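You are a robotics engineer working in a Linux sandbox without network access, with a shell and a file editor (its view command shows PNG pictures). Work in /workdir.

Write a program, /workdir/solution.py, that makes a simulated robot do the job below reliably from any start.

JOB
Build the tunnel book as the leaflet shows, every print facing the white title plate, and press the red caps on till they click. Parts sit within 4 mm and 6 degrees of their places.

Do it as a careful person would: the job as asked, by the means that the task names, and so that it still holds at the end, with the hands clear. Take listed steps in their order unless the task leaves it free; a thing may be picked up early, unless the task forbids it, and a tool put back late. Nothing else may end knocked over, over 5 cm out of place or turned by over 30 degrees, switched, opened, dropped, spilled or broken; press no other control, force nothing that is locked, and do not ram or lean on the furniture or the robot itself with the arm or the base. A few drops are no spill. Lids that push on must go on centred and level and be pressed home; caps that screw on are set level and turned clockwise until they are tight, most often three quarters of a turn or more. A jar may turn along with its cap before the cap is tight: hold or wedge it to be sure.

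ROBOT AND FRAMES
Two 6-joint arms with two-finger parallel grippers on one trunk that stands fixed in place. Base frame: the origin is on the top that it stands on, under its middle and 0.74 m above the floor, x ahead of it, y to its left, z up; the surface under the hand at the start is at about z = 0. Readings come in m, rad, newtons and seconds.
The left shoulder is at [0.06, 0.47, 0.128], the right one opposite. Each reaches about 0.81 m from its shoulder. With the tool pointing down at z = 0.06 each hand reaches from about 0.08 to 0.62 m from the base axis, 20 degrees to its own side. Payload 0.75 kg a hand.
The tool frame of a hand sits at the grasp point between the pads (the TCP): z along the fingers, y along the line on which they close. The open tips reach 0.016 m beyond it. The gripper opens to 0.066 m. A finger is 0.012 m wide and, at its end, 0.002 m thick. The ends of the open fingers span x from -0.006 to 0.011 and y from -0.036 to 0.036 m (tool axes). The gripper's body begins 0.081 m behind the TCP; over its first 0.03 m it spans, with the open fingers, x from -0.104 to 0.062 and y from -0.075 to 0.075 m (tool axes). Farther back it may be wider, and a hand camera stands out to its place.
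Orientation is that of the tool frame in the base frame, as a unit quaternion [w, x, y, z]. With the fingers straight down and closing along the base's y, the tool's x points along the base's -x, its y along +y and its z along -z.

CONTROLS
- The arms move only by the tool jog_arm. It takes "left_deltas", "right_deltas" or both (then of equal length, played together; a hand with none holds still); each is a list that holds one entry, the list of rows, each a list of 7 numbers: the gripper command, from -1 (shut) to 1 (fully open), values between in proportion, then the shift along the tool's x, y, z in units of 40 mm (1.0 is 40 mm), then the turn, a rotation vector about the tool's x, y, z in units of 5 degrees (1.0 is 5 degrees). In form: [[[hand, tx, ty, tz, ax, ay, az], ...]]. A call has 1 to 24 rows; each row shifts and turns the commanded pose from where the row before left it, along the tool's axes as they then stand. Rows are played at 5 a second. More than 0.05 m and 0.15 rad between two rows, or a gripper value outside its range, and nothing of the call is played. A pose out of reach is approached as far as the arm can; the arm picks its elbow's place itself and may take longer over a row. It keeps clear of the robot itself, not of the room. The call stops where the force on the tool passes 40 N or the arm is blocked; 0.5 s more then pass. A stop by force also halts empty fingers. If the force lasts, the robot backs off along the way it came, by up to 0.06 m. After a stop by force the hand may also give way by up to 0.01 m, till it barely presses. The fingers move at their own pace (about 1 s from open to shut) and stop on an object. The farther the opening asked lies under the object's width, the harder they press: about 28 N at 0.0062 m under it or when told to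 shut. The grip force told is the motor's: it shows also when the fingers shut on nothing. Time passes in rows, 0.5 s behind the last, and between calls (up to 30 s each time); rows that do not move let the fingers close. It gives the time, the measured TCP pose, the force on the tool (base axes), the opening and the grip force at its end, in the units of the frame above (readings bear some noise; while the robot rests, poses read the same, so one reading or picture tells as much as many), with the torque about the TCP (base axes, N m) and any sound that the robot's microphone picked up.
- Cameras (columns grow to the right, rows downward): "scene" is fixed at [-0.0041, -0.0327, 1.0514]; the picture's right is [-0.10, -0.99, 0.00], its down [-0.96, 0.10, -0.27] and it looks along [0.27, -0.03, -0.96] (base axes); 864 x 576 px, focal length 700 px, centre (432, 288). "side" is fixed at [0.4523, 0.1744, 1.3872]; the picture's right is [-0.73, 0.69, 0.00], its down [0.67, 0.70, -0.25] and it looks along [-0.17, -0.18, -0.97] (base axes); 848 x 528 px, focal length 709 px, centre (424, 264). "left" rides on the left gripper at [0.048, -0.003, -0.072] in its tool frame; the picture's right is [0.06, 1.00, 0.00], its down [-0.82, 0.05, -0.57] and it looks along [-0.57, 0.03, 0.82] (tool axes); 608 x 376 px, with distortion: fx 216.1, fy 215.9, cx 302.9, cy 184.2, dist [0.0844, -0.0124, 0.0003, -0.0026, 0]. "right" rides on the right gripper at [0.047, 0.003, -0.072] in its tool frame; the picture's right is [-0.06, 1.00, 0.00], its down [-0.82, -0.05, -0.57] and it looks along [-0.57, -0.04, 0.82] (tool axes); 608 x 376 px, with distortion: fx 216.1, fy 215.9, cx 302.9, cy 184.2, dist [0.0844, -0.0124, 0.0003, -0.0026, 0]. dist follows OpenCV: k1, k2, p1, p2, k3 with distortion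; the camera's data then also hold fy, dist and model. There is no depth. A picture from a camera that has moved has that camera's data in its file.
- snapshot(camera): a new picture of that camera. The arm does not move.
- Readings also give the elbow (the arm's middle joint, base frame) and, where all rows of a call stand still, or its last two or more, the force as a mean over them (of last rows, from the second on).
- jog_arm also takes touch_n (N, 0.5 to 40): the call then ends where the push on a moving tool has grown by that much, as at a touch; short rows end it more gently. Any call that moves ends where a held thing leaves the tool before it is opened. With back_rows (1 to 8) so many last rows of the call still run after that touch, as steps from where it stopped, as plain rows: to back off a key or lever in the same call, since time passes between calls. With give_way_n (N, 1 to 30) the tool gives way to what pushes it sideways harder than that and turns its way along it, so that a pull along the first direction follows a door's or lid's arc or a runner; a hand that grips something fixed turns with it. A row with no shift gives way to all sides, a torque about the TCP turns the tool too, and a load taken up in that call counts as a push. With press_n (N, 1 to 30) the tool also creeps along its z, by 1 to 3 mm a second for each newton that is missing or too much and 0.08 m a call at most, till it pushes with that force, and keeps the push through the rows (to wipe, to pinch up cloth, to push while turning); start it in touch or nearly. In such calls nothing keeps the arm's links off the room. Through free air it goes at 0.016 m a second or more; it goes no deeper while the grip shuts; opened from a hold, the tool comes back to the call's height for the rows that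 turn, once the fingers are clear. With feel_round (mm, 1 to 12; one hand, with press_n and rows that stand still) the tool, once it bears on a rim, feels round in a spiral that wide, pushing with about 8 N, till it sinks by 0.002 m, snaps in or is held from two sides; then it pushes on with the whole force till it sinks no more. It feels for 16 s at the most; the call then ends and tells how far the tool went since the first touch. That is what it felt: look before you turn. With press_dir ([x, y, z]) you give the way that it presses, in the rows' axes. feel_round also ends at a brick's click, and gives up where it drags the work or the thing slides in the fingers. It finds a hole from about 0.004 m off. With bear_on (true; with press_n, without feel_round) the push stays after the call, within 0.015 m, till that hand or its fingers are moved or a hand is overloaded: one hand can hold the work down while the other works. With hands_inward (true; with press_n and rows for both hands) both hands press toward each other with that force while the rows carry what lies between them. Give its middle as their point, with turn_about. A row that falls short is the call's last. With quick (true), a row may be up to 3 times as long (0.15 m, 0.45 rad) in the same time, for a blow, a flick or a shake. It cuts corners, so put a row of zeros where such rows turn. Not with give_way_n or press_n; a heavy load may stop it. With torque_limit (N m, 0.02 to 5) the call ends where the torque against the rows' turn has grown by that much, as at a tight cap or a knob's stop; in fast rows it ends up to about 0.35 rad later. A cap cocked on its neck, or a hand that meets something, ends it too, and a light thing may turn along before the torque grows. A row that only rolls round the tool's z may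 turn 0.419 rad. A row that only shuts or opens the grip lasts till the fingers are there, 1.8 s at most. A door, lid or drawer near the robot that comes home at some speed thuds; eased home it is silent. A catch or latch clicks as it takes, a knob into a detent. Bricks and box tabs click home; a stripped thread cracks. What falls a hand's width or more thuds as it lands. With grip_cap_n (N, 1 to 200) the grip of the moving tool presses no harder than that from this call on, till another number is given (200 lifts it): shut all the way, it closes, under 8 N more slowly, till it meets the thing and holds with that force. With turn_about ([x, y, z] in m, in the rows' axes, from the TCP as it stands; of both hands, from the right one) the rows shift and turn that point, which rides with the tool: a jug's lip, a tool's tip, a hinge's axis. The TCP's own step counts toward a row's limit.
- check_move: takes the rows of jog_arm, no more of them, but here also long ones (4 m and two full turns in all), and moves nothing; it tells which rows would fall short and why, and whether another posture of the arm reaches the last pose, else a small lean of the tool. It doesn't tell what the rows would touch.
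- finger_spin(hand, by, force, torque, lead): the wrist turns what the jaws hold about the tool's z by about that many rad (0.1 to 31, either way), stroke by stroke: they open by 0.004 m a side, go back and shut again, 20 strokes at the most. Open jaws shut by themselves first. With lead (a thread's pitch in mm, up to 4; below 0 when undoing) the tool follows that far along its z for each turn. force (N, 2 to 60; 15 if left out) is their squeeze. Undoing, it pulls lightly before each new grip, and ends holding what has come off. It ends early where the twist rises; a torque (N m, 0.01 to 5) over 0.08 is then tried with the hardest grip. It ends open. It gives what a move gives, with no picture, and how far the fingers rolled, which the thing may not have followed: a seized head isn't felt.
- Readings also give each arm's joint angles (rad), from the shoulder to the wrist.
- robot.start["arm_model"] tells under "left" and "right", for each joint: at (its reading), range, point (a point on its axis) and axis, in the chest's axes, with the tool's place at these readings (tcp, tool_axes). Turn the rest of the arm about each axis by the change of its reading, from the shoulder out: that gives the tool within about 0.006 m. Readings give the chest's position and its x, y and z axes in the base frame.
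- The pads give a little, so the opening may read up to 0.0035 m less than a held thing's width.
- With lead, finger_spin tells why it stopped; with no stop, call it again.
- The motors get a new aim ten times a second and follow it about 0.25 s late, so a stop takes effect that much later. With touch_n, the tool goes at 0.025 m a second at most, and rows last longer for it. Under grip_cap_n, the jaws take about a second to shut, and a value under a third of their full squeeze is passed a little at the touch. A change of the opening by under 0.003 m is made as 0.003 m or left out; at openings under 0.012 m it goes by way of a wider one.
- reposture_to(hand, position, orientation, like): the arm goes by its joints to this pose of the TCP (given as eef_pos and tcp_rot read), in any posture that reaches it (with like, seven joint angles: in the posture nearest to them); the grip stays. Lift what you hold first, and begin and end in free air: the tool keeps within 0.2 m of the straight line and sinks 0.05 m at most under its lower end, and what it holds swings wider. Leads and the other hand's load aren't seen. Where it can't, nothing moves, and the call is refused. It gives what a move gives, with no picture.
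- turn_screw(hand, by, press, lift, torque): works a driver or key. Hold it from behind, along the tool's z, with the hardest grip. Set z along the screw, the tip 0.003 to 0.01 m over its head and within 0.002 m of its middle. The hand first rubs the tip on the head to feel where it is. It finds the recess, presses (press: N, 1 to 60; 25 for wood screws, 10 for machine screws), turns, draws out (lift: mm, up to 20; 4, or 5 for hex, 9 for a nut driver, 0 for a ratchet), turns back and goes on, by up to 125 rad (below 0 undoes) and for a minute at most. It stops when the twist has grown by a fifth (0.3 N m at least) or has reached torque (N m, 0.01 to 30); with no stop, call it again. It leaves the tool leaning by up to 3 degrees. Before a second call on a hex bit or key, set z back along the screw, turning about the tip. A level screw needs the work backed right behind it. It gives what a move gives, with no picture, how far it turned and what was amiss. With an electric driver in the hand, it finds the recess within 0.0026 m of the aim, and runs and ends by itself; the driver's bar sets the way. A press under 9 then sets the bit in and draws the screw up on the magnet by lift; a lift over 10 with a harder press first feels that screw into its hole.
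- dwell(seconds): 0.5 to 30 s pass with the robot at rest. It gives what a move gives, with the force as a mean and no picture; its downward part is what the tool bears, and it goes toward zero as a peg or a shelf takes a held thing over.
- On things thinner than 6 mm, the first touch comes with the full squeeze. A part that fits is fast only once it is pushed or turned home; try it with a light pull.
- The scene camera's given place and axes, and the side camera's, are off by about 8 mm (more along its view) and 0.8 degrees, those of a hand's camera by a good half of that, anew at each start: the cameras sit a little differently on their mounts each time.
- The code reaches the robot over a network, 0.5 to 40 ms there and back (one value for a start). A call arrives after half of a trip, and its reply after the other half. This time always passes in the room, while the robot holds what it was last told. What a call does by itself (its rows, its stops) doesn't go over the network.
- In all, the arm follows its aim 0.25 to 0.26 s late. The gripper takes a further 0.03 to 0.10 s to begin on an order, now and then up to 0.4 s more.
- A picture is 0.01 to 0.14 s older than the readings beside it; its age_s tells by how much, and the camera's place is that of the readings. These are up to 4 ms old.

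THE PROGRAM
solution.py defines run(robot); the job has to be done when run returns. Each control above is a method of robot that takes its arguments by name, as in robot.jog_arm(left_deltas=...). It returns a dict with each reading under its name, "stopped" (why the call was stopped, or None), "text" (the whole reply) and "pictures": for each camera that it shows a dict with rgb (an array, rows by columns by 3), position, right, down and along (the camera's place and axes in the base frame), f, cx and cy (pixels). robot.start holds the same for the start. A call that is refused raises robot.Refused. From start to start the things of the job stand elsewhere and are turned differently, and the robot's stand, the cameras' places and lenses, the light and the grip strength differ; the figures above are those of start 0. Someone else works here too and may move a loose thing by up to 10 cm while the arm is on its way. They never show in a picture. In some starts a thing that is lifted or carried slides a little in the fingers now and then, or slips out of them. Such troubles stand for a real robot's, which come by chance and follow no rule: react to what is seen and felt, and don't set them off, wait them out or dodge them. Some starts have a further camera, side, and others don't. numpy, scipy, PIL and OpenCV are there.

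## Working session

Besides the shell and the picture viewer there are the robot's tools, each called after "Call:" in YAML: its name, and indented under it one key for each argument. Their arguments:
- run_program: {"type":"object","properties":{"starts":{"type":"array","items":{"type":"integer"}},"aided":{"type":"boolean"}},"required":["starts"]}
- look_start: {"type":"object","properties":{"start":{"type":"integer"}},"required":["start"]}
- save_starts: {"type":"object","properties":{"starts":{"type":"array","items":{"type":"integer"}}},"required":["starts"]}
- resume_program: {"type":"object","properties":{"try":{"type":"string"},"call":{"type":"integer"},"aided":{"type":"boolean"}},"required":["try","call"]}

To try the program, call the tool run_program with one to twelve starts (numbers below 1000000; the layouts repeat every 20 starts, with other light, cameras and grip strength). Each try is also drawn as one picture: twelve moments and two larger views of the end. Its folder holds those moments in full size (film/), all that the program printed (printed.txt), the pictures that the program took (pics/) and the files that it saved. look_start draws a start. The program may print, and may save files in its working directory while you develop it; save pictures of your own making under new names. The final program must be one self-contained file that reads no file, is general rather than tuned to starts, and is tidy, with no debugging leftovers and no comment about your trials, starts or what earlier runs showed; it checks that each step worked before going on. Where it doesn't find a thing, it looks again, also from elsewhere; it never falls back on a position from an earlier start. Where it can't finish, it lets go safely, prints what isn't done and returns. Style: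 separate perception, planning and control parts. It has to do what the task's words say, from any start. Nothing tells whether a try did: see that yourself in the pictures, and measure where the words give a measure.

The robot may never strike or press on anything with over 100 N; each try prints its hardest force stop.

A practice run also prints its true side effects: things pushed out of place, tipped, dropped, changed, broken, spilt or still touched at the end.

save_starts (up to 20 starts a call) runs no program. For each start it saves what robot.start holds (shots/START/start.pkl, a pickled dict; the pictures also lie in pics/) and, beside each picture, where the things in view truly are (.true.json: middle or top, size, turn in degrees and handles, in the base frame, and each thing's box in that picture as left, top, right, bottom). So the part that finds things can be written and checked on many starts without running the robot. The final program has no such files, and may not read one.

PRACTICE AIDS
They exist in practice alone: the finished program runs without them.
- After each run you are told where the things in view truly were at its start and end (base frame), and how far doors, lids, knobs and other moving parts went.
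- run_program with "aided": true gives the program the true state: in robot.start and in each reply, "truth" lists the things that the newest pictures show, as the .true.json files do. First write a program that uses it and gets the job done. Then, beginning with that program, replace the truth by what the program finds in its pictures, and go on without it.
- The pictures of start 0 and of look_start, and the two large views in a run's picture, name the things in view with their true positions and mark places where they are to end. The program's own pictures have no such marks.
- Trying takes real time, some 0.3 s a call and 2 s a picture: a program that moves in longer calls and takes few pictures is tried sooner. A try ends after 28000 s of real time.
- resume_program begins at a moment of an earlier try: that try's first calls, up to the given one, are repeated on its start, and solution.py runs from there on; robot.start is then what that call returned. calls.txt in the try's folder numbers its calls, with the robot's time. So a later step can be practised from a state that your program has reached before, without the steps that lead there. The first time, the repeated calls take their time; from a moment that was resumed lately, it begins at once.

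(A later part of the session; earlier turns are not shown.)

```bash
cd /workdir && sed -n 305,358p src/f_job.py; cat src/d_plan.py
```

```text
        """Share the loose parts out among the free seats: for each seat its part's mover, and the transfer if there is one."""
        self.find_loose_parts()
        movers, seats = [Mover(self.world, part) for part in self.world.of_kind(kind, False)], self.seats(kind)
        if kind == "pillar":
            movers, seats = movers[:1], seats[:1]
        table = [[mover.direct(mover.part.pose, seat, extra) for mover in movers] for seat in seats]
        eases = np.array([[min(transfer.ease, Mover.GOOD) if transfer else -1 for transfer in row] for row in table])
        dbg('allot', kind, eases.ravel() * 100)
        return [(seats[i], movers[j], table[i][j]) for i, j in zip(*linear_sum_assignment(-eases))]

    def improve(self, mover, seat, transfer):
        """Bring a loose part to a better place for its seat; tells whether anything could be done."""
        return self.shift(mover.relay(seat)) or not transfer and self.draw_out(mover)

    def lay_out(self):
        """Put those parts on the table in front that couldn't be fitted from where they lie once the book stands."""
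        for kind in ("rail", "cap"):
            for _ in range(self.COUNTS[kind] + 4):
                if not any(self.improve(mover, seat, transfer) for seat, mover, transfer in self.allot(kind, [FINISHED_BOOK])
                           if not transfer or transfer.ease < 0.5):
                    break

    def bring(self, kind):
        """Get hold of the next pillar, rail or cap; gives the arm and the pose in which the part is to sit."""
        for _ in range(5):
            if any(arm.load for arm in self.world.arms):
                return self.errand.arm, self.errand.place
            seat, mover, transfer = self.allot(kind)[0]
            if transfer:
                self.fetch(transfer)
            elif not self.improve(mover, seat, transfer):
                break
        raise Trouble(f"no {kind} can be brought to its seat")

    def recover(self, afresh):
        """Put the hands in order after a trouble. A part on its way to its seat is kept, unless it's to be taken afresh."""
        for arm in self.world.arms:
            part = arm.load
            if part and not arm.holds(part.kind):
                dbg('LOST', part.name, arm.opening)
                arm.load = None
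                self.world.parts.remove(part)
                if part.kind not in self.COUNTS: raise RuntimeError('dropped')
            elif part and (part.built or part.snapped):
                part.built = True
                self.leave(arm, arm.tool @ arm.held)
            elif part and part.kind != "card" and (afresh or part.kind == "cap" or self.errand.place.p[2] < SEAT_Z):
                self.world.setbacks.append((arm, self.errand.place @ self.errand.grasp))
                self.put_down(arm)


class Builder(Handler):
    """Builds the book, step by step."""



# ======================================================================================
# Planning: the hand's shape, what stands in its way, and paths between poses
# ======================================================================================

OPEN, NEARLY_SHUT, TIP = 0.066, 0.003, 0.016
HAND_BLOCKS = [((-0.030, -0.075, -0.105), (0.030, 0.075, -0.075)), ((-0.030, -0.030, -0.230), (0.030, 0.030, -0.105)),
               ((0.030, -0.014, -0.095), (0.062, 0.014, -0.062)), ((-0.108, -0.024, -0.137), (-0.030, 0.024, -0.096))]
FINGER_SECTIONS = [(TIP, -0.006, 0.006, 0.002), (-0.05, -0.007, 0.028, 0.020), (-0.075, -0.008, 0.020, 0.025)]
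LINK_RADIUS = 0.035
LEAFLET = moved(Pose((0.21, 0, 0), turn(0.5 * Y)), box_between((0, -0.22, 0), (0.15, 0.22, 0.33)))
WALLS = [((-1.0, -0.7, 0), (1.0, -0.6, 1.5)), ((0.37, -1.0, 0), (0.5, 1.0, 1.5))]
TRUNK = [((-0.052, -0.052, 0), (0.052, 0.052, 0.05)), ((-0.05, -0.042, 0), (0.042, 0.042, 0.11)),
         ((-0.15, -0.03, 0), (0.03, 0.03, 1.1)), ((-0.02, 0.40, 0), (0.13, 0.54, 0.2)), ((-0.02, -0.54, 0), (0.13, -0.40, 0.2))]


def lattice(low, high, spacing):
    """Points on the faces of a block."""
    axes = [np.linspace(a, b, int(np.ceil((b - a) / spacing)) + 1) for a, b in zip(low, high)]
    points = np.stack(np.meshgrid(*axes, indexing="ij"), -1).reshape(-1, 3)
    return points[((points == low) | (points == high)).any(1)]


def finger_points():
    """Points on the finger of the +y side, when shut; its sections give z, both ends in x, and the thickness."""
    depths, *sizes = np.array(FINGER_SECTIONS[::-1]).T
    sections = [(z, *(np.interp(z, depths, size) for size in sizes)) for z in np.arange(TIP, depths[0], -0.006)]
    return np.array([(x, y, z) for z, back, front, thickness in sections
                     for x in np.linspace(back, front, 5) for y in (0, thickness)])


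FINGER, HAND = finger_points(), np.concatenate([lattice(*block, 0.013) for block in HAND_BLOCKS])


def fingers(opening):
    return [(FINGER + Y * opening / 2) * (1, side, 1) for side in (-1, 1)]


def hand_points(opening):
    return np.concatenate(fingers(opening) + [HAND])


def link_boxes(calibration, q):
    """The upper arm and the forearm."""
    joints = calibration.kit().inverse()(calibration.chain.frames(q)[1][[1, 2, 4]])
    boxes = []
    for a, b in zip(joints, joints[1:]):
        along = unit(b - a)
        across = unit(np.cross(Z, along))
        half = np.array([np.linalg.norm(b - a) / 2, 0, 0]) + LINK_RADIUS
        boxes.append(Box(Pose((a + b) / 2, np.c_[along, across, np.cross(along, across)]), half))
    return boxes


def arm_boxes(calibration, q):
    blocks = HAND_BLOCKS + [((-0.028, -0.055, -0.075), (0.028, 0.055, TIP))]
    return link_boxes(calibration, q) + [moved(calibration.tool(q), box_between(*block)) for block in blocks]


def gap(points, boxes, limit=0.05):
    """The least distance from any of the points to any of the boxes, up to a limit."""
    least = limit
    for pose, half in boxes:
        beyond = np.abs((points - pose.p) @ pose.R) - half
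        farthest = np.maximum(np.maximum(beyond[:, 0], beyond[:, 1]), beyond[:, 2])
        near = farthest < least
        if near.any():
            least = min(least, (np.linalg.norm(np.maximum(beyond[near], 0), axis=1) + np.minimum(farthest[near], 0)).min())
    return least


def joint_line(q0, q1, pace=0.08):
    count = int(np.abs((q1 - q0) / (1, 1, 1, 1.6, 1.6, 1.6)).max() / pace) + 1
    return [q0 + (q1 - q0) * k / count for k in range(1, count + 1)]


def tool_line(calibration, q, goal, pace=0.025):
    """Joint angles along a straight move of the tool, or None."""
    start = calibration.tool(q)
    step = start.step_to(goal)
    count = int(max(np.linalg.norm(step[:3]), 0.25 * np.linalg.norm(step[3:])) / pace) + 1
    path = []
    for k in range(1, count + 1):
        before, q = q, calibration.solve(start.nudged(step * k / count), q)
        if q is None or np.abs(q - before).max() > 1:
            return None
        path.append(q)
    return path


class Part:
    """A piece of the kit, and where it was last seen."""

    def __init__(self, kind, pose, name=None):
        self.kind, self.pose, self.name = kind, pose, name or kind
        self.built = self.snapped = self.pressed = False

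    def box(self):
        return moved(self.pose, box_between(*BLOCKS[self.kind]))

    def middle(self):
        return self.box().pose.p

    def points(self):
        return lattice(*BLOCKS[self.kind], 0.01)


class World:
    """What stands where, as boxes in the kit frame, and in which poses the arms have failed at the step in hand."""

    def __init__(self, arms):
        self.arms = arms
        self.setbacks = []
        self.parts = [Part("card", Pose((x, RACK_Y, FLOOR_Z))) for x in RACK_X]
        self.parts += [Part("pillar", Pose((x, HOLDER_Y, FLOOR_Z))) for x in np.roll(HOLDER_X, -1)]

    def other(self, arm):
        return self.arms[arm is self.arms[0]]

    def nearest_arm(self, place):
        return self.arms[int(place[1] < 0)]

    def caution(self, arm, tool):
        """A factor that is less than 1 for a tool pose like those that have failed."""
        steps = [tool.step_to(failed) / np.repeat((0.03, 0.5), 3) for each, failed in self.setbacks if each is arm]
        return np.prod([1 - 0.35 * np.exp(-step @ step) for step in steps])

    def of_kind(self, kind, built):
        return [part for part in self.parts if part.kind == kind and part.built == built]

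    def standing(self, arm, *without):
        """The fixtures, the walls, the trunk and the parts that no hand holds."""
        absent = without + tuple(arm.load for arm in self.arms)
        tops = [box_between((*low[:2], high[2] - 0.0002), high) for low, high in (BASE, HOLDER, RACK)]
        return ([box_between(*block) for block in (FENCE, BASE, HOLDER, RACK, *WALLS)] + tops + [LEAFLET]
                + [moved(arm.calibration.kit().inverse(), box_between(*block)) for block in TRUNK]
                + [part.box() for part in self.parts if part not in absent])

    def around(self, arm, *without):
        """All that may be in the way of an arm or its camera, but for board and table."""
        other = self.other(arm)
        return self.standing(arm, *without) + arm_boxes(other.calibration, other.q)

    def empty(self, kind, places):
        """Those slots (x) or holes (x, y) of the base in which no part stands."""
        taken = [part.pose.p for part in self.of_kind(kind, True)]
        return [place for place in places if all(np.abs(p[:np.size(place)] - place).max() > 0.01 for p in taken)]


SUNK_FLOORS = [moved(Pose(-0.004 * Z), box) for box in FLOORS]
FINISHED_BOOK = box_between((-0.086, -0.084, 0), (0.086, 0.084, CAP_Z + CAP_HEIGHT))


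class Room:
    """The free room of one arm with what it carries, among a set of obstacles."""

    LINK = lattice((-1, -1, -1), (1, 1, 1), 0.7)

    def __init__(self, calibration, points, obstacles):
        self.calibration, self.points, self.obstacles = calibration, points, obstacles + FLOORS

    def clearances(self, q):
        """How far hand, load and forearm are from each obstacle."""
        forearm = link_boxes(self.calibration, q)[1]
        points = np.r_[self.calibration.tool(q)(self.points), forearm.pose(self.LINK * forearm.half)]
        return np.array([gap(points, [box], 0.025) for box in self.obstacles])

    def clearance(self, q):
        return self.clearances(q).min()

    def free(self, path, least):
        """Whether all postures of a path keep their distances."""
        return all((self.clearances(q) >= least).all() for q in path)

    def open_between(self, a, b, least):
        return self.free(joint_line(a, b, 0.035), least)

    def raised(self, q, lift):
        """A path up by so much, drawn in towards the shoulder if the arm's reach needs it."""
        tool = self.calibration.tool(q)
        inward = unit((self.calibration.kit().inverse()(self.calibration.chain.points[0]) - tool.p) * (1, 1, 0))
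        for back in (0, 0.4, 0.8):
            path = tool_line(self.calibration, q, tool.shifted(lift * (Z + back * inward))) if lift else [q]
            if path:
                return path
        return None

    def over_the_top(self, start, goal, least):
        """The lowest way up, across and down, as three legs; or None."""
        heights = [self.calibration.tool(q).p[2] for q in (start, goal)]
        for level in (0, 0.08, 0.13, 0.18, 0.215, 0.25, 0.29, 0.34):
            up, down = (self.raised(q, max(0, level - height)) for q, height in zip((start, goal), heights))
            if not (up and down and self.free(up + down, np.minimum(least, 0.6 * max(least.min(), 0.003)))):
                continue
            aloft = np.minimum(self.clearances(up[-1]), self.clearances(down[-1])) - 0.002
            if (aloft > np.where(least > 0, 0.01 if level else 0.018, least - 0.002)).all():
                if self.open_between(up[-1], down[-1], np.minimum(0.02, aloft)):
                    return [up, joint_line(up[-1], down[-1]), down[-2::-1] + [goal]]
        return None

    def detour(self, start, goal, least):
        """A way by random postures, grown from both ends until they meet; or None."""
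        chance = np.random.default_rng(0)
        trees = [[[start]], [[goal]]]
        for count in range(800):
            tree, far = trees[count % 2], trees[1 - count % 2]
            route = tree[chance.integers(len(tree))]
            q = route[-1] + chance.normal(size=6) * chance.choice((0.05, 0.15, 0.3))
            tool = self.calibration.tool(q)
            if not (self.calibration.chain.allows(q) and tool.p[2] < 0.4 and tool.R[2, 2] < -0.5
                    and self.free([q], least + 0.003) and self.open_between(route[-1], q, least)):
                continue
            tree.append(route + [q])
            nearest = min(far, key=lambda other: np.abs(other[-1] - q).sum())
            if self.open_between(q, nearest[-1], least):
                stops = (tree[-1] + nearest[::-1])[::1 - 2 * (count % 2)]
                legs = []
                while len(stops) > 1:
                    k = max(k for k in range(1, len(stops)) if k == 1 or self.open_between(stops[0], stops[k], least))
                    legs.append(joint_line(stops[0], stops[k], 0.04))
                    stops = stops[k:]
                return legs
        return None

    def path(self, start, goal):
        """Joint angles from one posture to another, with a halt at each corner; or None.

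        The way may come close only to those obstacles that are close at one of its ends.
        """
        least = np.minimum(0.013, np.minimum(self.clearances(start), self.clearances(goal))) - 0.001
        legs = (self.over_the_top(start, goal, least) or self.detour(start, goal, least)
                or self.detour(start, goal, np.minimum(least, 0.004)))
        return legs and [q for leg in legs for q in leg + leg[-1:] * (len(leg) > 1)]


def upward(tool):
    """The way up that keeps each finger in its own plane."""
    return unit(Z - tool.R[2, 1] * tool.R[:, 1])


def ease(arm, tool, opening, obstacles, rise=0.04):
    """How comfortably an arm holds its tool at a pose and rises from it: 1 at best, 0 where it can't."""
    if tool.R[2, 2] > -0.68:
        return 0.0
    q = arm.calibration.solve(tool)
    top = q if q is None else arm.calibration.solve(tool.shifted(rise * Z), q)
    if top is None or abs(top[5] - q[5]) > 1:
        return 0.0
    tips = tool(np.concatenate(fingers(opening)))
    if gap(tips, FLOORS) < 0.0005:
        return 0.0
    tips = np.concatenate([tips + lift * rise * upward(tool) for lift in (0, 0.5, 1)])
    body = Room(arm.calibration, HAND, obstacles)
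    return max(0.0, min(1.0, gap(tips, obstacles + SUNK_FLOORS) / 0.0055, min(body.clearance(q), body.clearance(top)) / 0.016,
                        (top[2] - 0.2) / 0.35, (3.1 - abs(q[5])) / 0.25, min(map(arm.chain.leeway, (q, top))) / 0.2))


def viewpoints(arm, part, azimuths, obstacles):
    """Tool poses from which the camera looks down on a part, above the fingers in its picture; the best first."""
    found, target, everything = [], part.middle(), obstacles + [part.box()]
    distance = 0.12 if part.kind == "cap" else 0.14
    for farther, lean in [(farther, lean) for farther in (0, 0.04, 0.09) for lean in (10, 25, 40)]:
        for azimuth in azimuths:
            axes = leaning(azimuth, lean)
            sight = axes @ arm.calibration.mount.R @ unit((0, -0.47, 1))
            eye = target - (distance + farther) * sight
            tool = Pose(eye - axes @ arm.calibration.mount.p, axes)
            if not hidden(eye, target[None], obstacles)[0] and (part.kind != "pillar" or abs(sight @ part.pose.R[:, 2]) < 0.96):
                if ease(arm, tool, OPEN, everything, 0) > 0.9 and gap(tool(hand_points(OPEN)), everything + FLOORS) > 0.012:
                    roll = abs(arm.calibration.solve(tool)[5] - arm.q[5])
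                    askew = abs(heading(azimuth) @ part.pose.R[:, 0]) * (part.kind == "rail")
                    found.append((25 * farther + lean / 15 + 0.2 * roll + 3 * askew, tool))
        if len(found) > 3:
            break
    return [tool for _, tool in sorted(found, key=lambda option: option[0])]


def fingertip(arm, point, obstacles, way=np.zeros(3)):
    """The easiest pose in which the nearly shut fingers stand on a point and can draw it along a way; with its ease."""
    options = []
    for lean in (0, 15, 30):
        for axes in (leaning(azimuth, lean) for azimuth in range(0, 360, 20)):
            tool = Pose(point - axes @ (0.004 * -np.sign(lean), 0, TIP), axes)
            value = min(ease(arm, pose, NEARLY_SHUT, obstacles, 0.025) for pose in (tool, tool.shifted(way)))
            roll = abs(arm.calibration.solve(tool)[5] - arm.q[5]) if value else 0
            options.append((min(value, 0.7) - 0.01 * lean - 0.02 * roll, value, tool))
    return max(options, key=lambda option: option[0])[1:]


def hovers(arm, point, axes, offset):
    """Poses of the load from which a point shows beside it, at about an offset in its axes.

    For each distance there is a choice of poses, in which the hand leans ever farther out to reach.
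    """
    across = unit(np.cross(point - arm.shoulder, Z))
    leans = [turn(across * angle) @ axes for angle in np.radians((0, 12, 24))]
    return [[Pose(point - leaned @ (np.array(offset) * (farther, farther, 1)), leaned) for leaned in leans]
            for farther in (1.0, 1.25, 0.85)]


# --------------------------------------------------------------------------------------
# Grasps, and transfers of the loose parts
# --------------------------------------------------------------------------------------

WIDTHS = {"card": 2 * CARD_HALF[0], "pillar": 2 * PILLAR_RADIUS, "rail": 2 * RAIL_HALF[1], "cap": 2 * CAP_RADIUS}
OPENINGS = {"card": 0.020, "pillar": 0.032, "rail": 0.044, "cap": 0.030}
RISES = {"card": 0.04, "pillar": 0.10, "rail": 0.04, "cap": 0.04}
SPINS = {kind: [Pose(R=turn(Z * angle)) for angle in np.radians(np.arange(0, 360, pace))]
         for kind, pace in (("pillar", 15), ("rail", 180), ("cap", 20))}
Transfer = namedtuple("Transfer", "ease arm part grasp source place")


def tip_grasp(lean, along=0.0, spare=0.002):
    """The tool's pose on a low part that it holds by its fingertips, which end just above the part's bottom."""
    axes = leaning(0, lean)
    height = spare + 0.004 * abs(axes[2, 2]) + 0.006 * abs(axes[2, 0]) if abs(lean) < 45 else 0.008
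    return Pose((along, 0, height) - axes[:, 2] * (TIP - 0.004), axes)


def stem_grasp(lean, depth):
    """The tool's pose low on a pillar, whose axis passes so far beyond the TCP; the camera sees the foot from the side."""
    axes = leaning(0, -lean)
    return Pose(0.038 * Z - depth * axes[:, 2], axes)


def drag_direction(arm, place, tilt, obstacles):
    """The way in which to tilt and drag a pillar at its hole: as nearly round the shoulder as there is room for."""
    radial = unit((place.p - arm.shoulder) * (1, 1, 0))
    points = arm.shape()
    points = points[(place @ arm.held.inverse())(points)[:, 2] > place.p[2] + 0.02]

    def room(angle):
        tilted = Pose((*place.p[:2], BASE_Z), turn(np.cross(Z, turn(Z * angle) @ radial) * tilt) @ place.R)
        tool = tilted @ arm.held.inverse()
        q = arm.calibration.solve(tool, arm.q)
        return -1 if q is None else min(0.006, Room(arm.calibration, points, obstacles).clearance(q)) - 0.003 * abs(np.cos(angle))

    return turn(Z * max(np.radians((90, -90, 65, -65, 115, -115)), key=room)) @ radial


FITTING_GRASPS = {"pillar": [stem_grasp(35, 0.006)], "rail": [tip_grasp(lean) for lean in (0, 15, 30)],
                  "cap": [tip_grasp(lean, spare=0.003) for lean in (0, 15, 25, 35)]}
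CARRYING_GRASPS = {"pillar": FITTING_GRASPS["pillar"] + [stem_grasp(lean, 0.014) for lean in (45, -45, 90)],
                   "rail": [tip_grasp(lean, along, spare) for spare in (0.002, 0.004) for along in (0, 0.025, -0.025)
                            for lean in (0, 15, 30, -15)],
                   "cap": [tip_grasp(lean) for lean in (0, 20, 35, -20, 50, -50, 60, 140, -140, 90, 70, 110, 180)]}


class Mover:
    """Works out how a loose part gets to its seat: at once, or by way of a place on the table in front of the board."""

    GOOD, FAIR = 0.85, 0.3

    def __init__(self, world, part):
        self.world, self.part, self.kind = world, part, part.kind
        self.known = {}

    def best(self, arm, grasp, poses, extra=()):
        """The easiest of some poses of the part for a grasp, with its ease."""
        key = (arm.side, id(grasp), len(extra), np.array([np.c_[pose.R, pose.p] for pose in poses]).tobytes())
            bearers = self.world.of_kind("pillar", True) + self.world.of_kind("rail", True) if poses[0].p[2] > RAIL_Z + 0.004 else []
            obstacles = self.world.standing(arm, self.part, *bearers) + list(extra)
            level = [pose for pose in poses if self.kind == "rail" or abs(pose.R[2, 1]) < 0.1]
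            eases = [ease(arm, pose @ grasp, OPENINGS[self.kind], obstacles, RISES[self.kind])
                     * self.world.caution(arm, pose @ grasp) for pose in level]
            rolls = [abs(arm.calibration.solve(pose @ grasp)[5]) if value else 0 for pose, value in zip(level, eases)]
            slants = [abs(np.sin(2 * np.arccos(np.clip(pose.R[2, 2], -1, 1)))) for pose in level]
            choice = np.argmax(eases - 0.01 * np.array(rolls) - 0.3 * np.array(slants)) if level else None
            self.known[key] = (eases[choice], level[choice]) if level else (0.0, None)

    def transfer(self, grasps, source, places, extra=(), arms=None):
        """The first good transfer by either arm from a pose to one of the places, else the best that is fair."""
        fair = []
        for grasp in grasps:
            for arm in sorted(arms or self.world.arms, key=lambda arm: np.linalg.norm(arm.shoulder - places[0].p)):
                taking, spun = self.best(arm, grasp, [source @ spin for spin in SPINS[self.kind]], extra)
                if taking >= self.FAIR:
                    giving, place = self.best(arm, grasp, places)
                    fair.append(Transfer(min(taking, giving), arm, self.part, grasp, spun, place))
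                    if fair[-1].ease >= self.GOOD:
                        return fair[-1]
        return max((transfer for transfer in fair if transfer.ease >= self.FAIR), key=lambda t: t.ease, default=None)

    def direct(self, source, seat, extra=()):
        """A transfer to a seat. Rails and caps need the steadier hand, which is that of the seat's own side."""
        if source.R[2, 2] < 0.998:
            return None
        arms = self.world.arms if self.kind == "pillar" else [self.world.nearest_arm(seat.p)]
        return self.transfer(FITTING_GRASPS[self.kind], source, [seat @ spin for spin in SPINS[self.kind]], extra, arms)

    def spots(self):
        """Free places for the part on the table in front of the board."""
        arm = self.world.arms[0]
        obstacles = self.world.standing(arm, self.part) + [box_between(*BOARD)]
        middle = arm.calibration.kit().inverse().p[1]
        if self.kind == "rail":
            spots = [Pose((x, middle + y, 0), turn(Z * np.pi / 2)) for y in (0.03, 0.06, 0, 0.09, -0.04, -0.08, -0.15)
                     for x in (-0.185, -0.2, -0.175)]
        else:
            spots = [Pose((x, middle + y, 0)) for y in (-0.13, -0.17, 0.15, 0.19, 0.11, -0.09, -0.05, 0.05, 0, -0.21)
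                     for x in (-0.185, -0.225)]
        return [spot for spot in spots if gap(spot(self.part.points()), obstacles) > 0.017]

    def settings(self, rest):
        """Poses in which to let go of the part so that it comes to rest as given."""
        tilts = np.radians((0, 10, -10, 18, -18) if self.kind == "cap" else (0,))
        return [(rest @ spin @ Pose(R=turn(Y * tilt))).shifted(Z * (0.0005 + 0.01 * abs(tilt)))
                for tilt in tilts for spin in SPINS[self.kind]]

    def deposit(self, arm, preferred):
        """A pose in which an arm can put down the part as it sits in its hand: a preferred one, or any on the table."""
        grasp, choices = arm.held.inverse(), [[pose] for pose in preferred]
        choices += [self.settings(spot) for spot in self.spots()]
        if self.kind == "cap":
            choices += [self.settings(resting(self.kind, spot.p, heading(azimuth))) for spot in self.spots()[:3]
                        for azimuth in range(0, 360, 45)]
        options = (self.best(arm, grasp, poses) for poses in choices)
        return next((pose for value, pose in options if value >= 0.5 * self.FAIR), None)

    def relay(self, seat):
        """A transfer that brings the part nearer to a pose from which it can be fitted; or None."""
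        grasps, source = CARRYING_GRASPS[self.kind], self.part.pose
        spots = [spot for spot in self.spots() if np.linalg.norm(spot.p - source.p) > 0.01 or source.R[2, 2] < 0.9]
        for least in (self.GOOD, self.FAIR):
            for spot in spots:
                there = self.transfer(grasps, source, self.settings(spot))
                onward = there and self.direct(spot, seat)
                if onward and onward.ease >= least:
                    return there
        if source.R[2, 2] > 0.9 or self.kind == "rail":
            return next(filter(None, (self.transfer(grasps, source, self.settings(spot)) for spot in spots)), None)
        for spot in spots:
            for azimuth in range(0, 360, 45):
                lying = resting(self.kind, spot.p, heading(azimuth))
                there = self.transfer(grasps, source, self.settings(lying))
                onward = there and self.transfer(grasps, lying, self.settings(spot))
                if onward and onward.ease >= self.GOOD:
                    return there
        return None

    def pull(self):
        """How a fingertip on its top can draw the part to where it has more room: arm, tool pose and way; or None."""
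        middle, points = self.part.middle(), self.part.pose(self.part.points())
        top = middle + Z * (1 - entry(middle + Z, -Z, self.part.box()))
        obstacles = self.world.standing(self.world.arms[0], self.part)
        walls = obstacles + [box_between(*BOARD)] * int(middle[2] < FLOOR_Z)
        front = unit(np.array([-0.15, -0.1, middle[2]]) - middle)

        def room(way):
            return sum(gap(points + share * way, walls, 0.02) for share in (0.3, 1)) + 0.2 * way @ front

        for way in sorted((0.03 * heading(azimuth) for azimuth in range(0, 360, 30)), key=room, reverse=True)[:4]:
            for arm in sorted(self.world.arms, key=lambda arm: np.linalg.norm(arm.shoulder - middle)):
                value, tool = fingertip(arm, top, self.world.standing(arm, self.part), way)
                if value > 0.5 * self.FAIR:
                    return arm, tool, way
        return None
```

```bash
cd /workdir && cat src/c_parts.py; cat dev/ck.py dev/j.sh dev/ed.py dev/sum.sh
```

```text
# --------------------------------------------------------------------------------------
# The parts' outlines, each in its own frame
# --------------------------------------------------------------------------------------

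PIN = revolved([(PIN_RADIUS, PILLAR_HEIGHT), (PIN_RADIUS, PIN_TOP - 0.003), (PIN_TIP_RADIUS, PIN_TOP)])
CAP = revolved([(CAP_RADIUS, 0)] + [(CAP_RADIUS * np.cos(a), CAP_WALL + (CAP_HEIGHT - CAP_WALL) * np.sin(a))
                                    for a in np.radians([0, 20, 40, 60, 80])])
FLOORS = [box_between(*block) for block in (TABLE, BOARD)]
SOLIDS = {"rail": corners(*BLOCKS["rail"]), "cap": CAP}


def card_outline(eye):
    parts = [silhouette(corners(*BLOCKS["card"]), eye, 70, ANY)]
    if abs(eye[0]) < 0.01:
        ends = [np.array([0, s * CARD_HALF[1], CARD_HEIGHT]) for s in (-1, 1)]
        parts += [line(end - 0.0005 * X, end + 0.0005 * X, 3, Y, ANY) for end in ends]
    return join(parts)


def pillar_outline(eye):
    bearing, distance = np.arctan2(eye[1], eye[0]), np.hypot(eye[0], eye[1])
    parts = [arc(Z * PILLAR_HEIGHT, PILLAR_RADIUS, 24, -1, ANY, bearing, 1.5 * np.pi), silhouette(PIN, eye, 24, WARMTH)]
    if distance > 1.2 * PILLAR_RADIUS:
        parts.append(cylinder_sides(PILLAR_RADIUS, 0, PILLAR_HEIGHT, eye, 36, ANY))
        parts.append(arc(np.zeros(3), PILLAR_RADIUS, 20, -1, ANY, bearing, 2 * np.arccos(PILLAR_RADIUS / distance)))
    return join(parts)


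def pin_outline(eye):
    """A pin that stands out of the rail: warmer than the rail and less blue, as is its hole, with a tip that catches the light."""
    pin = np.maximum(PIN, (-1, -1, PILLAR_HEIGHT + RAIL_HEIGHT - 0.002))
    shade = silhouette(np.r_[pin, revolved([(RAIL_HOLE_RADIUS, PILLAR_HEIGHT + RAIL_HEIGHT)])], eye, 20, BLUE)
    return join([silhouette(pin, eye, 20, WARMTH), shade._replace(sides=-shade.sides),
                 arc(Z * PIN_TOP, PIN_TIP_RADIUS, 16, -1, RED)])


def rail_outline(eye):
    holes = [arc(np.array([s * RAIL_HOLE_X, 0, RAIL_HEIGHT]), RAIL_HOLE_RADIUS, 12, 1, ANY) for s in (-1, 1)]
    ends = [np.array([s * RAIL_HALF[0], 0, RAIL_HEIGHT * (s * eye[0] < RAIL_HALF[0])]) for s in (-1, 1)]
    return join([silhouette(corners(*BLOCKS["rail"]), eye, 70, ANY)] + holes
                + [line(end - 0.013 * Y, end + 0.013 * Y, 6, X, ANY) for end in ends])


def cap_outline(eye):
    parts = [silhouette(CAP, eye, 48, REDNESS)]
    if unit(eye)[2] < -0.35:
        parts.append(arc(np.zeros(3), CAP_BORE, 16, 1, RED))
    return join(parts)


def base_outline(eye, slots, holes):
    parts = [arc(np.r_[hole, BASE_Z], HOLE_RADIUS, 20, 1, WARMTH) for hole in holes]
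    parts += [line((*a, BASE_Z), (*b, BASE_Z), 5, -normal, BLUE) for a, b, normal in rectangle_sides(*PLATE)]
    for x in slots:
        for s in (-1, 1):
            lip = np.array([x + s * SLOT_HALF[0], 0, BASE_Z - SLOT_CHAMFER])
            parts.append(line(lip - 0.052 * Y, lip + 0.052 * Y, 8, s * X, WARMTH))
    return join(parts)


OUTLINES = {"card": card_outline, "pillar": pillar_outline, "rail": rail_outline, "cap": cap_outline}


# --------------------------------------------------------------------------------------
# Finding the parts
# --------------------------------------------------------------------------------------

def merit(fit):
    return fit.agreeing - 0.4 * fit.tried


def convincing(fit, share=0.6):
    return fit.agreeing >= max(15, share * fit.tried)


def board_grey(view, boxes):
    """The colour of the grey board in a view, which tells the light and the camera's cast."""
    axes = np.linspace(BOARD[0][:2], BOARD[1][:2], 60)[1:-1].T
    points = np.stack(np.meshgrid(*axes, FLOOR_Z), -1).reshape(-1, 3)
    points = points[view.sees(points, boxes) & (gaps(points, boxes) > 0.004)]
    return np.median(view.colours(points), 0) if len(points) > 30 else np.full(3, view.smooth.mean())


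def read_prints(view, boxes):
    """For each print, the rack's slot that holds it, and how far the worst colour is from its print."""
    patch = np.array([(-CARD_HALF[0], s * y, z) for s in (-1, 1)
                      for y in np.linspace(0.030, 0.048, 4) for z in np.linspace(0.085, 0.096, 4)])
    seen = np.array([np.median(view.colours(patch + (x, RACK_Y, FLOOR_Z)), 0) for x in RACK_X])
    ratios = np.log(np.maximum(seen, 1))[None] - np.log(board_grey(view, boxes) * list(PRINTS.values()))[:, None]
    ratios -= np.log(np.maximum(seen, 1)).mean() - np.log(board_grey(view, boxes) * list(PRINTS.values())).mean()
    distances = np.linalg.norm(ratios - 0.7 * ratios.mean(-1, keepdims=True), axis=-1)
    prints, slots = linear_sum_assignment(distances ** 2)
    return slots, distances[prints, slots].max()


def coloured(view, kind, boxes):
    """Which pixels of a view have the colour of a kind of part."""
    grey = board_grey(view, boxes)
    red, green, blue = np.moveaxis(view.smooth * grey.mean() / grey, -1, 0)
    tint, warmth = np.array([red + blue - 2 * green, red - green]) / (red + green + blue + 30)
    low, high = {"pillar": (-1, 0.01), "rail": (0.01, 0.22), "cap": (0.22, 2)}[kind]
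    return ((tint > low) & (tint < high) & (warmth > 0.025)).astype(np.uint8)


class Traces:
    """Where some views show the colour of a kind of part, with nothing known to account for it."""

    LOW, HIGH = (-0.3, -0.55, 0.005), (0.26, 0.42, 0.15)

    def __init__(self, kind, known, views=()):
        self.kind, self.known, self.maps = kind, list(known), []
        self.block = box_between(*BLOCKS[kind])
        counts = np.ceil(self.block.half / 0.009).astype(int) + 1
        self.points = np.stack(np.meshgrid(*map(np.linspace, -self.block.half, self.block.half, counts)), -1).reshape(-1, 3)
        self.points *= {"pillar": (0.55, 0.55, 0.85), "rail": (0.97, 0.85, 0.8), "cap": 0.55}[kind]
        for view, boxes in views:
            self.add(view, boxes)

    def add(self, view, boxes):
        """Take in a view: each pixel speaks for or against the part, as far as the first thing that it shows."""
        mask = coloured(view, self.kind, boxes)
        size = int(5 * np.median(self.block.half) * view.focal[0] / view.pose.p[2])
        expanse = cv2.morphologyEx(mask, cv2.MORPH_OPEN, np.ones((size, size), np.uint8))
        rays = view.rays(np.moveaxis(np.indices(mask.shape)[::-1, 1::3, 1::3], 0, -1))
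        hits = np.stack([np.min([entry(view.pose.p, rays, box) for box in group], 0) for group in (boxes, FLOORS)], -1)
        hits = np.minimum(hits * (rays @ view.pose.R[:, 2:]), 5).astype(np.float32)
        thing, floor = cv2.split(cv2.resize(hits, mask.shape[::-1], interpolation=cv2.INTER_NEAREST))
        away = cv2.distanceTransform(1 - mask, cv2.DIST_L2, 3)
        evidence = np.where(mask, (1 - expanse) * np.where(thing < floor, 0.5, 1), -np.minimum(away / 6, 1)).astype(np.float32)
        past_fingers = cv2.erode(view.range, np.ones((1, 25), np.uint8))
        self.maps.append((view, evidence, np.minimum(past_fingers, np.minimum(thing, floor) + 0.003)))
        self.strike_out(*self.known)

    def knows(self, pose):
        return any(np.linalg.norm(pose(self.block.pose.p) - other(self.block.pose.p)) < 0.008 for other in self.known)

    def account_for(self, pose):
        self.known.append(pose)
        self.strike_out(pose)

    def strike_out(self, *poses):
        """Ignore what parts at these poses would explain."""
        for view, evidence, _ in self.maps:
            cover = np.ones_like(evidence)
            for solid in (pose(corners(*np.add(BLOCKS[self.kind], [[-0.003], [0.003]]))) for pose in poses):
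                if view.depths(solid).min() > 0.01:
                    cv2.fillConvexPoly(cover, cv2.convexHull(view.project(solid).astype(np.int32)), 0)
            np.minimum(evidence, cover, out=evidence)

    def scores(self, middles, rotations, gravity=5):
        """In how many views the part shows at each of many poses, less those that deny it; low poses count more."""
        points = np.einsum("nij,pj->npi", rotations, self.points) + middles[:, None]
        heights = points[..., 2] - level_under(points)
        total = -gravity * (points[..., 2].max(1) + 10 * np.maximum(0, 0.002 - heights).mean(1))
        for view, evidence, far in self.maps:
            pixels, depths = view.project(points), view.depths(points)
            shown = (depths > 0.02) & (depths < view.sample(far, pixels, cv2.INTER_NEAREST))
            total += (view.sample(evidence, pixels) * shown).mean(1)
        return total

    def refine(self, pose):
        """The best pose near a given one, with its score."""
        middle, rotation, chance = pose(self.block.pose.p), pose.R, np.random.default_rng(0)
        for scale in 0.85 ** np.arange(16):
            steps = np.r_[np.zeros((1, 6)), chance.normal(size=(300, 6)) * scale]
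            middles, rotations = middle + 0.012 * steps[:, :3], Rotation.from_rotvec(0.2 * steps[:, 3:]).as_matrix() @ rotation
            scores = self.scores(middles, rotations)
            middle, rotation = middles[scores.argmax()], rotations[scores.argmax()]
        return scores.max(), Pose(middle, rotation) @ self.block.pose.inverse()

    def find(self):
        """The rough pose that explains most, however the part lies; or None."""
        chance, middles = np.random.default_rng(0), [np.zeros((0, 3))]
        for view, evidence, far in self.maps:
            pixels = np.argwhere((evidence > 0.5) & (far > 0.11))[:, ::-1]
            if len(pixels):
                heights = self.LOW[2] + (self.HIGH[2] - self.LOW[2]) * chance.random(8000) ** 2
                pixels = chance.choice(pixels, len(heights))
                points = view.on_level(pixels, heights)
                middles.append(points[view.depths(points) < far[pixels[:, 1], pixels[:, 0]]])
        middles = np.concatenate(middles)
        middles = middles[((middles >= self.LOW) & (middles <= self.HIGH)).all(1)]
        if not len(middles):
            return None
        angles = chance.uniform(-1, 1, (len(middles), 2)) ** (1, 3) * (np.pi, np.pi / 2)
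        angles[::2, 1] += np.pi / 2 * (self.kind == "pillar")
        rotations = Rotation.from_euler("ZY", angles).as_matrix()
        starts = [Pose(middles[k], rotations[k]) @ self.block.pose.inverse() for k in np.argsort(-self.scores(middles, rotations))[:5]]
        _, pose = max(map(self.refine, starts), key=lambda found: found[0])
        return pose if self.scores(pose([self.block.pose.p]), pose.R[None], 0) > 0.35 else None


def levels_near(place, reach):
    """The heights of table, board and fixtures within reach of a place."""
    return np.unique(level_under(place + reach * corners((-1, -1, 0), (1, 1, 0))))


def rail_rests(middle, along):
    """The ways a rail may rest at a place: flat, or tipped over an edge of the board."""
    axes = turn(Z * np.arctan2(along[1], along[0]))
    rests = [Pose((*middle[:2], z), axes) for z in levels_near(middle, 0.015)]
    for (a, _, normal) in rectangle_sides(*BOARD):
        hinge, level = Pose((*a, FLOOR_Z)), Pose((*middle[:2], FLOOR_Z), axes)
        beyond = (level(SOLIDS["rail"]) - hinge.p) @ normal
        if beyond.mean() > -0.008 and beyond.min() < 0.005:
            for scale in (0.8, 1.0, 1.25):
                tip = np.arcsin(min(0.7, scale * FLOOR_Z / beyond.max()))
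                rests.append(Pose(hinge.p, turn(np.cross(Z, normal) * tip)) @ hinge.inverse() @ level)
    return rests


def round_part(kind, middle, axis):
    """The pose of a pillar or cap with its middle at a place and its top along an axis; its y axis is level."""
    across = unit(np.cross(Z, axis)) if abs(axis[2]) < 0.999 else Y
    return Pose(middle - axis * BLOCKS[kind][1][2] / 2, nearest_rotation(np.c_[np.cross(across, axis), across, axis]))


def resting(kind, place, axis):
    """The pose of a pillar or cap that stands or lies on a place."""
    radius, _, height = BLOCKS[kind][1]
    return round_part(kind, place + Z * (radius if abs(axis[2]) < 0.9 else height / 2), axis)


def see_rail(view, rough, boxes):
    """The pose of a loose rail in a close view: resting in a plain way if that fits nearly as well as any other."""
    def best(starts, prior):
        steps = sweep((0.008, 0.008, 0, 0, 0, 0.08), [0.002] * 3 + [0.02] * 3)
        return max((fit_thing([view], rail_outline, start, boxes, trust(*prior, pose.R), (5, 3, 2, 1.5))
                    for pose in starts for start in search_thing([view], rail_outline, pose, pose, steps, 2, 2.5)), key=merit)

    middle, along = rough(Z * RAIL_HEIGHT / 2), rough.R[:, 0]
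    across = unit(np.cross(Z, along))
    rolled = [Pose(middle, np.c_[along, across, np.cross(along, across)] @ turn(X * roll)) @ Pose(-Z * RAIL_HEIGHT / 2)
              for roll in np.radians(np.arange(-90, 91, 30))]
    plain = best(rail_rests(middle, along), ((0.005, 0.005, 0.002), (0.06, 0.02, 0.1)))
    return plain if convincing(plain, 0.85) else max(plain, best(rolled, (0.01, 0.2)), key=lambda fit: merit(fit) + 5 * (fit is plain))


def see_round_part(view, kind, rough, boxes):
    """The pose of a loose pillar or cap in a close view: standing or lying if that fits, else leaning."""
    centre, outline_from = np.mean(BLOCKS[kind], 0), OUTLINES[kind]
    middle = rough(centre)
    sight = (middle - view.pose.p) / (middle - view.pose.p)[2]

    def best(starts, prior):
        steps = level_sweep(0.004, 0.001) if kind == "cap" else sweep((0.014, 0.014, 0, 0, 0, 0.06), [0.002] * 3 + [0.03] * 3)
        starts = [search_thing([view], outline_from, pose, Pose(pose(centre)), steps, 1, 2.5)[0] for pose in starts]
        return max((fit_thing([view], outline_from, start, boxes, trust(*prior), (4, 3, 2, 1.5), start(centre))
                    for start in starts), key=merit)

    if kind == "cap":
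        flat = [heading(azimuth) for azimuth in range(0, 360, 30)]
        slanted = [Z] + [unit(axis + rise * Z) for axis in flat for rise in (-1.2, -0.3, 0.3, 1.2)]
    else:
        slanted = [rough.R[:, 2], -rough.R[:, 2]]
        flat = [unit(axis * (1, 1, 0) + 1e-6 * X) for axis in slanted]
    levels = levels_near(middle, 0.008 if kind == "cap" else 0.02)
    rests = [resting(kind, np.r_[middle[:2], z], axis) for z in levels for axis in [Z, -Z] + flat]
    fit = best([rest.shifted(sight * (1, 1, 0) * np.clip((rest(centre) - middle)[2], -0.02, 0.02)) for rest in rests],
               ((0.003, 0.003, 0.0007), (0.01, 0.01, 0.3)))
    if not convincing(fit, 0.66):
        fit = max(fit, best([round_part(kind, middle, axis) for axis in slanted], (0.003, 0.2)), key=merit)
    return fit._replace(pose=round_part(kind, fit.pose(centre), fit.pose.R[:, 2]))


def see_again(view, kind, pose, boxes):
    """The pose of a loose part that ought to lie within a few millimetres of where it was seen."""
    prior = trust((0.003, 0.003, 0.001), (0.01, 0.01, 0.02))
    starts = [pose] + search_thing([view], OUTLINES[kind], pose, Pose(pose.p), level_sweep(0.004, 0.001), 2)
    return max((fit_thing([view], OUTLINES[kind], start, boxes, prior, (4, 3, 2, 1.5)) for start in starts), key=merit)


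def squared(held):
    """A pose in the hand, set midway between the pads and parallel to them."""
    across = held.R[:, np.abs(held.R[1]).argmax()]
    return Pose(held.p * (1, 0, 1), turn(np.cross(across * np.sign(across[1]), Y)) @ held.R)


def see_in_hand(views, tool, kind, held, boxes, ground=None):
    """Where a gripped part is: it may have slid along the pads and turned between them, and a round one may rock.

    One camera tells a small part's distance badly. So a cap keeps the distance that it had,
    unless the part stands on a ground of known height.
    """
    outline_from, pinch, eye, foot = OUTLINES[kind], Pose(tool(Z * 0.008), tool.R), views[0].pose.p, tool(held.p)
    rock, swivel = 0.05 if kind == "pillar" else 0.02, 0.05 if kind == "cap" else 0.1
    prior = trust((0.003, 0.0006, 0.003), (rock, swivel, 0.01), tool.R)
    gauge, level = (Z, ground) if ground else (unit(foot - eye), foot @ unit(foot - eye))
    if ground or kind == "cap":
        rise = np.r_[gauge, np.cross(foot - pinch.p, gauge)] / 0.00005
        prior += np.outer(rise, rise)

    def fitted(start):
        if ground or kind == "cap":
            start = start.shifted((start.p - eye) * (level - start.p @ gauge) / ((start.p - eye) @ gauge))
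        return fit_thing(views, outline_from, start, boxes, prior, (5, 3, 2, 1.5), pinch.p)

    fits = [fitted(tool @ held), fitted(tool @ squared(held))]
    for scale, share in ((1, 0.85), (3, 0.7)):
        if convincing(max(fits, key=merit), share):
            break
        steps = scatter((0.002 * scale, 0.0004, 0.002 * scale, rock, 0.4 * swivel * scale, 0), 4000 * scale)
        starts = search_thing(views, outline_from, tool @ squared(held), pinch, steps, 4, 2)
        fits += [fit for fit in map(fitted, starts) if convincing(fit, 0.5 + 0.06 * scale)]
    return max(fits, key=merit)


def see_base(view, slots, holes, boxes):
    """Where the base, which has some play in its fence, stands in a view."""
    prior = trust((0.0012, 0.0012, 0.0004), (0.002, 0.002, 0.006))
    fit = fit_thing([view], lambda eye: base_outline(eye, slots, holes), Pose(), boxes, prior, (4, 3, 2, 1.5))
    return fit.pose if convincing(fit) else Pose()


def see_standing(view, part, outline_from, boxes):
    """Where a part stands in a slot or hole, in which it may lean a little."""
    foot = Pose(part.p + 0.009 * Z)
    prior = trust((0.001, 0.001, 0.002), (0.02, 0.02, 0.01))
    steps = sweep((0, 0, 0, 0.05, 0.05, 0), [0.007] * 6)
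    return max((fit_thing([view], outline_from, start, boxes, prior, (3, 2, 1.5), foot.p)
                for start in search_thing([view], outline_from, part, foot, steps, 2)), key=merit)


def see_pin(view, pillar, outline_from, boxes):
    """How a pillar stands in its hole, chiefly by its pin."""
    foot, steps = Pose(pillar.p), sweep((0, 0, 0, 0.06, 0.06, 0), [0.006] * 6)
    prior = trust((0.0015, 0.0015, 0.0003), (0.02, 0.02, 0.001))
    return max((fit_thing([view], outline_from, start, boxes, prior, (3, 2, 1.5))
                for start in search_thing([view], outline_from, pillar, foot, steps, 3)), key=merit)


def see_hole(view, hole, boxes):
    """The middle of an empty hole in the base's top, which may lie a little off its place."""
    rim = arc(np.zeros(3), HOLE_RADIUS, 30, 1, WARMTH)
    start, = search_thing([view], lambda eye: rim, Pose(hole), Pose(hole), level_sweep(0.003, 0.001), 1)
    fit = fit_thing([view], lambda eye: rim, start, boxes, trust((0.002, 0.002, 0.0002), 0.001), (3, 2, 1.5))
    dbg('  hole', fit.agreeing, fit.tried, (fit.pose.p - hole) * 1e3)
    return fit.pose.p if convincing(fit, 0.45) else hole
exec(open('/workdir/dev/lib.py').read())
for _f in ('e_control','f_job'):
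    exec(compile(open(f'/workdir/src/{_f}.py').read(), _f, 'exec'))
def dbg(*a): print(*a)
def keep(*a,**k): pass
class _U(pickle.Unpickler):
    def persistent_load(s,k): return None if k=='robot' else globals()[k[6:]]
def load(run,name):
    run=sorted(glob.glob(f"/workdir/runs/{run}*"),key=len)[0]
    return _U(open(f'{run}/ck_{name}.pkl','rb')).load()[1]
def show(run,ns,cols=2,scale=1.5,crop=None,out='a',gamma=0.8):
    ims=[]
    for n in ns:
        v=kept(run,n); c=Canvas(v,scale,crop,gamma)
        if 'part' in v.more:
            P=v.more['part']; c.dots(P(OUTLINES[v.more['kind']](P.inverse()(v.pose.p)).points),r=1 if scale>2 else 0)
        ims.append(c.im)
    mont(ims,cols,f'/workdir/v/{out}.png',1.0,ns)
def origin(k):
    k%=20
    return np.array([0.335-0.05*(k in (4,10,14,16)), -0.03+(-0.05 if k in (2,15) else 0 if k in (0,10,19) else 0.05),0])
_L={}
def truth(run,n,name):
    run=sorted(glob.glob(f"/workdir/runs/{run}*"),key=len)[0]
    if run not in _L: _L[run]=pickle.load(open(run+'/log.pkl','rb'))
    d=_L[run]; k=int(run.split('start')[1])
    return [(np.round((np.array(t['centre'])-origin(k))*1e3).astype(int).tolist(),t.get('tilt',0),t.get('yaw')) for t in d['log'][n-1-d['base']]['out'].get('truth',[]) if name in t['name']]
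def reply(run,n):
    truth(run,n,'x'); d=_L[sorted(glob.glob(f"/workdir/runs/{run}*"),key=len)[0]]; return d['log'][n-1-d['base']]['out']
def trace(run,ck,side,lo,hi,name,sel=slice(None)):
    a=getattr(load(run,ck),side); a.work=None
    for n in range(lo,hi+1):
        r=reply(run,n)
        if side+'_joint angles' in r:
            a.read(r); print(n,r['time'],np.round(a.tool.p*1e3,1),a.tool.R[:,2],r[side+'_opening'],r[side+'_ft_force'],*re.findall("heard: .*",r['text']),truth(run,n,name)[sel])
#!/bin/bash
# usage: j.sh [STOP] [checkpoint]
cd /workdir; RESUME=$2 dev/build.sh src/a_head.py src/b_vision.py src/c_parts.py src/d_plan.py src/e_control.py src/f_job.py
echo "STOP = ${1:-None}" >> solution.py
def edit(f,*pairs):
    f='/workdir/src/'+f+'.py'; s=open(f).read()
    for a,b in pairs:
        if isinstance(a,tuple):
            i=s.index(a[0]); j=s.index(a[1],i) if a[1] else len(s); s=s[:i]+b+s[j:]
        else:
            assert s.count(a)==1,(f,a,s.count(a)); s=s.replace(a,b)
    open(f,'w').write(s)
#!/bin/bash
# summary of the last N runs
cd /workdir; for d in $(ls -d runs/* | tail -${1:-1}); do echo "== $d $(grep -c STEP $d/dbg.txt) steps; last: $(grep STEP $d/dbg.txt | tail -1) | $(tail -n 3 $d/printed.txt | head -c 150 | tr '\n' ' ')"; grep -E "TROUBLE|LOST|Error|refused|felt" $d/dbg.txt | cut -c1-130 | head -${2:-8}; done
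```

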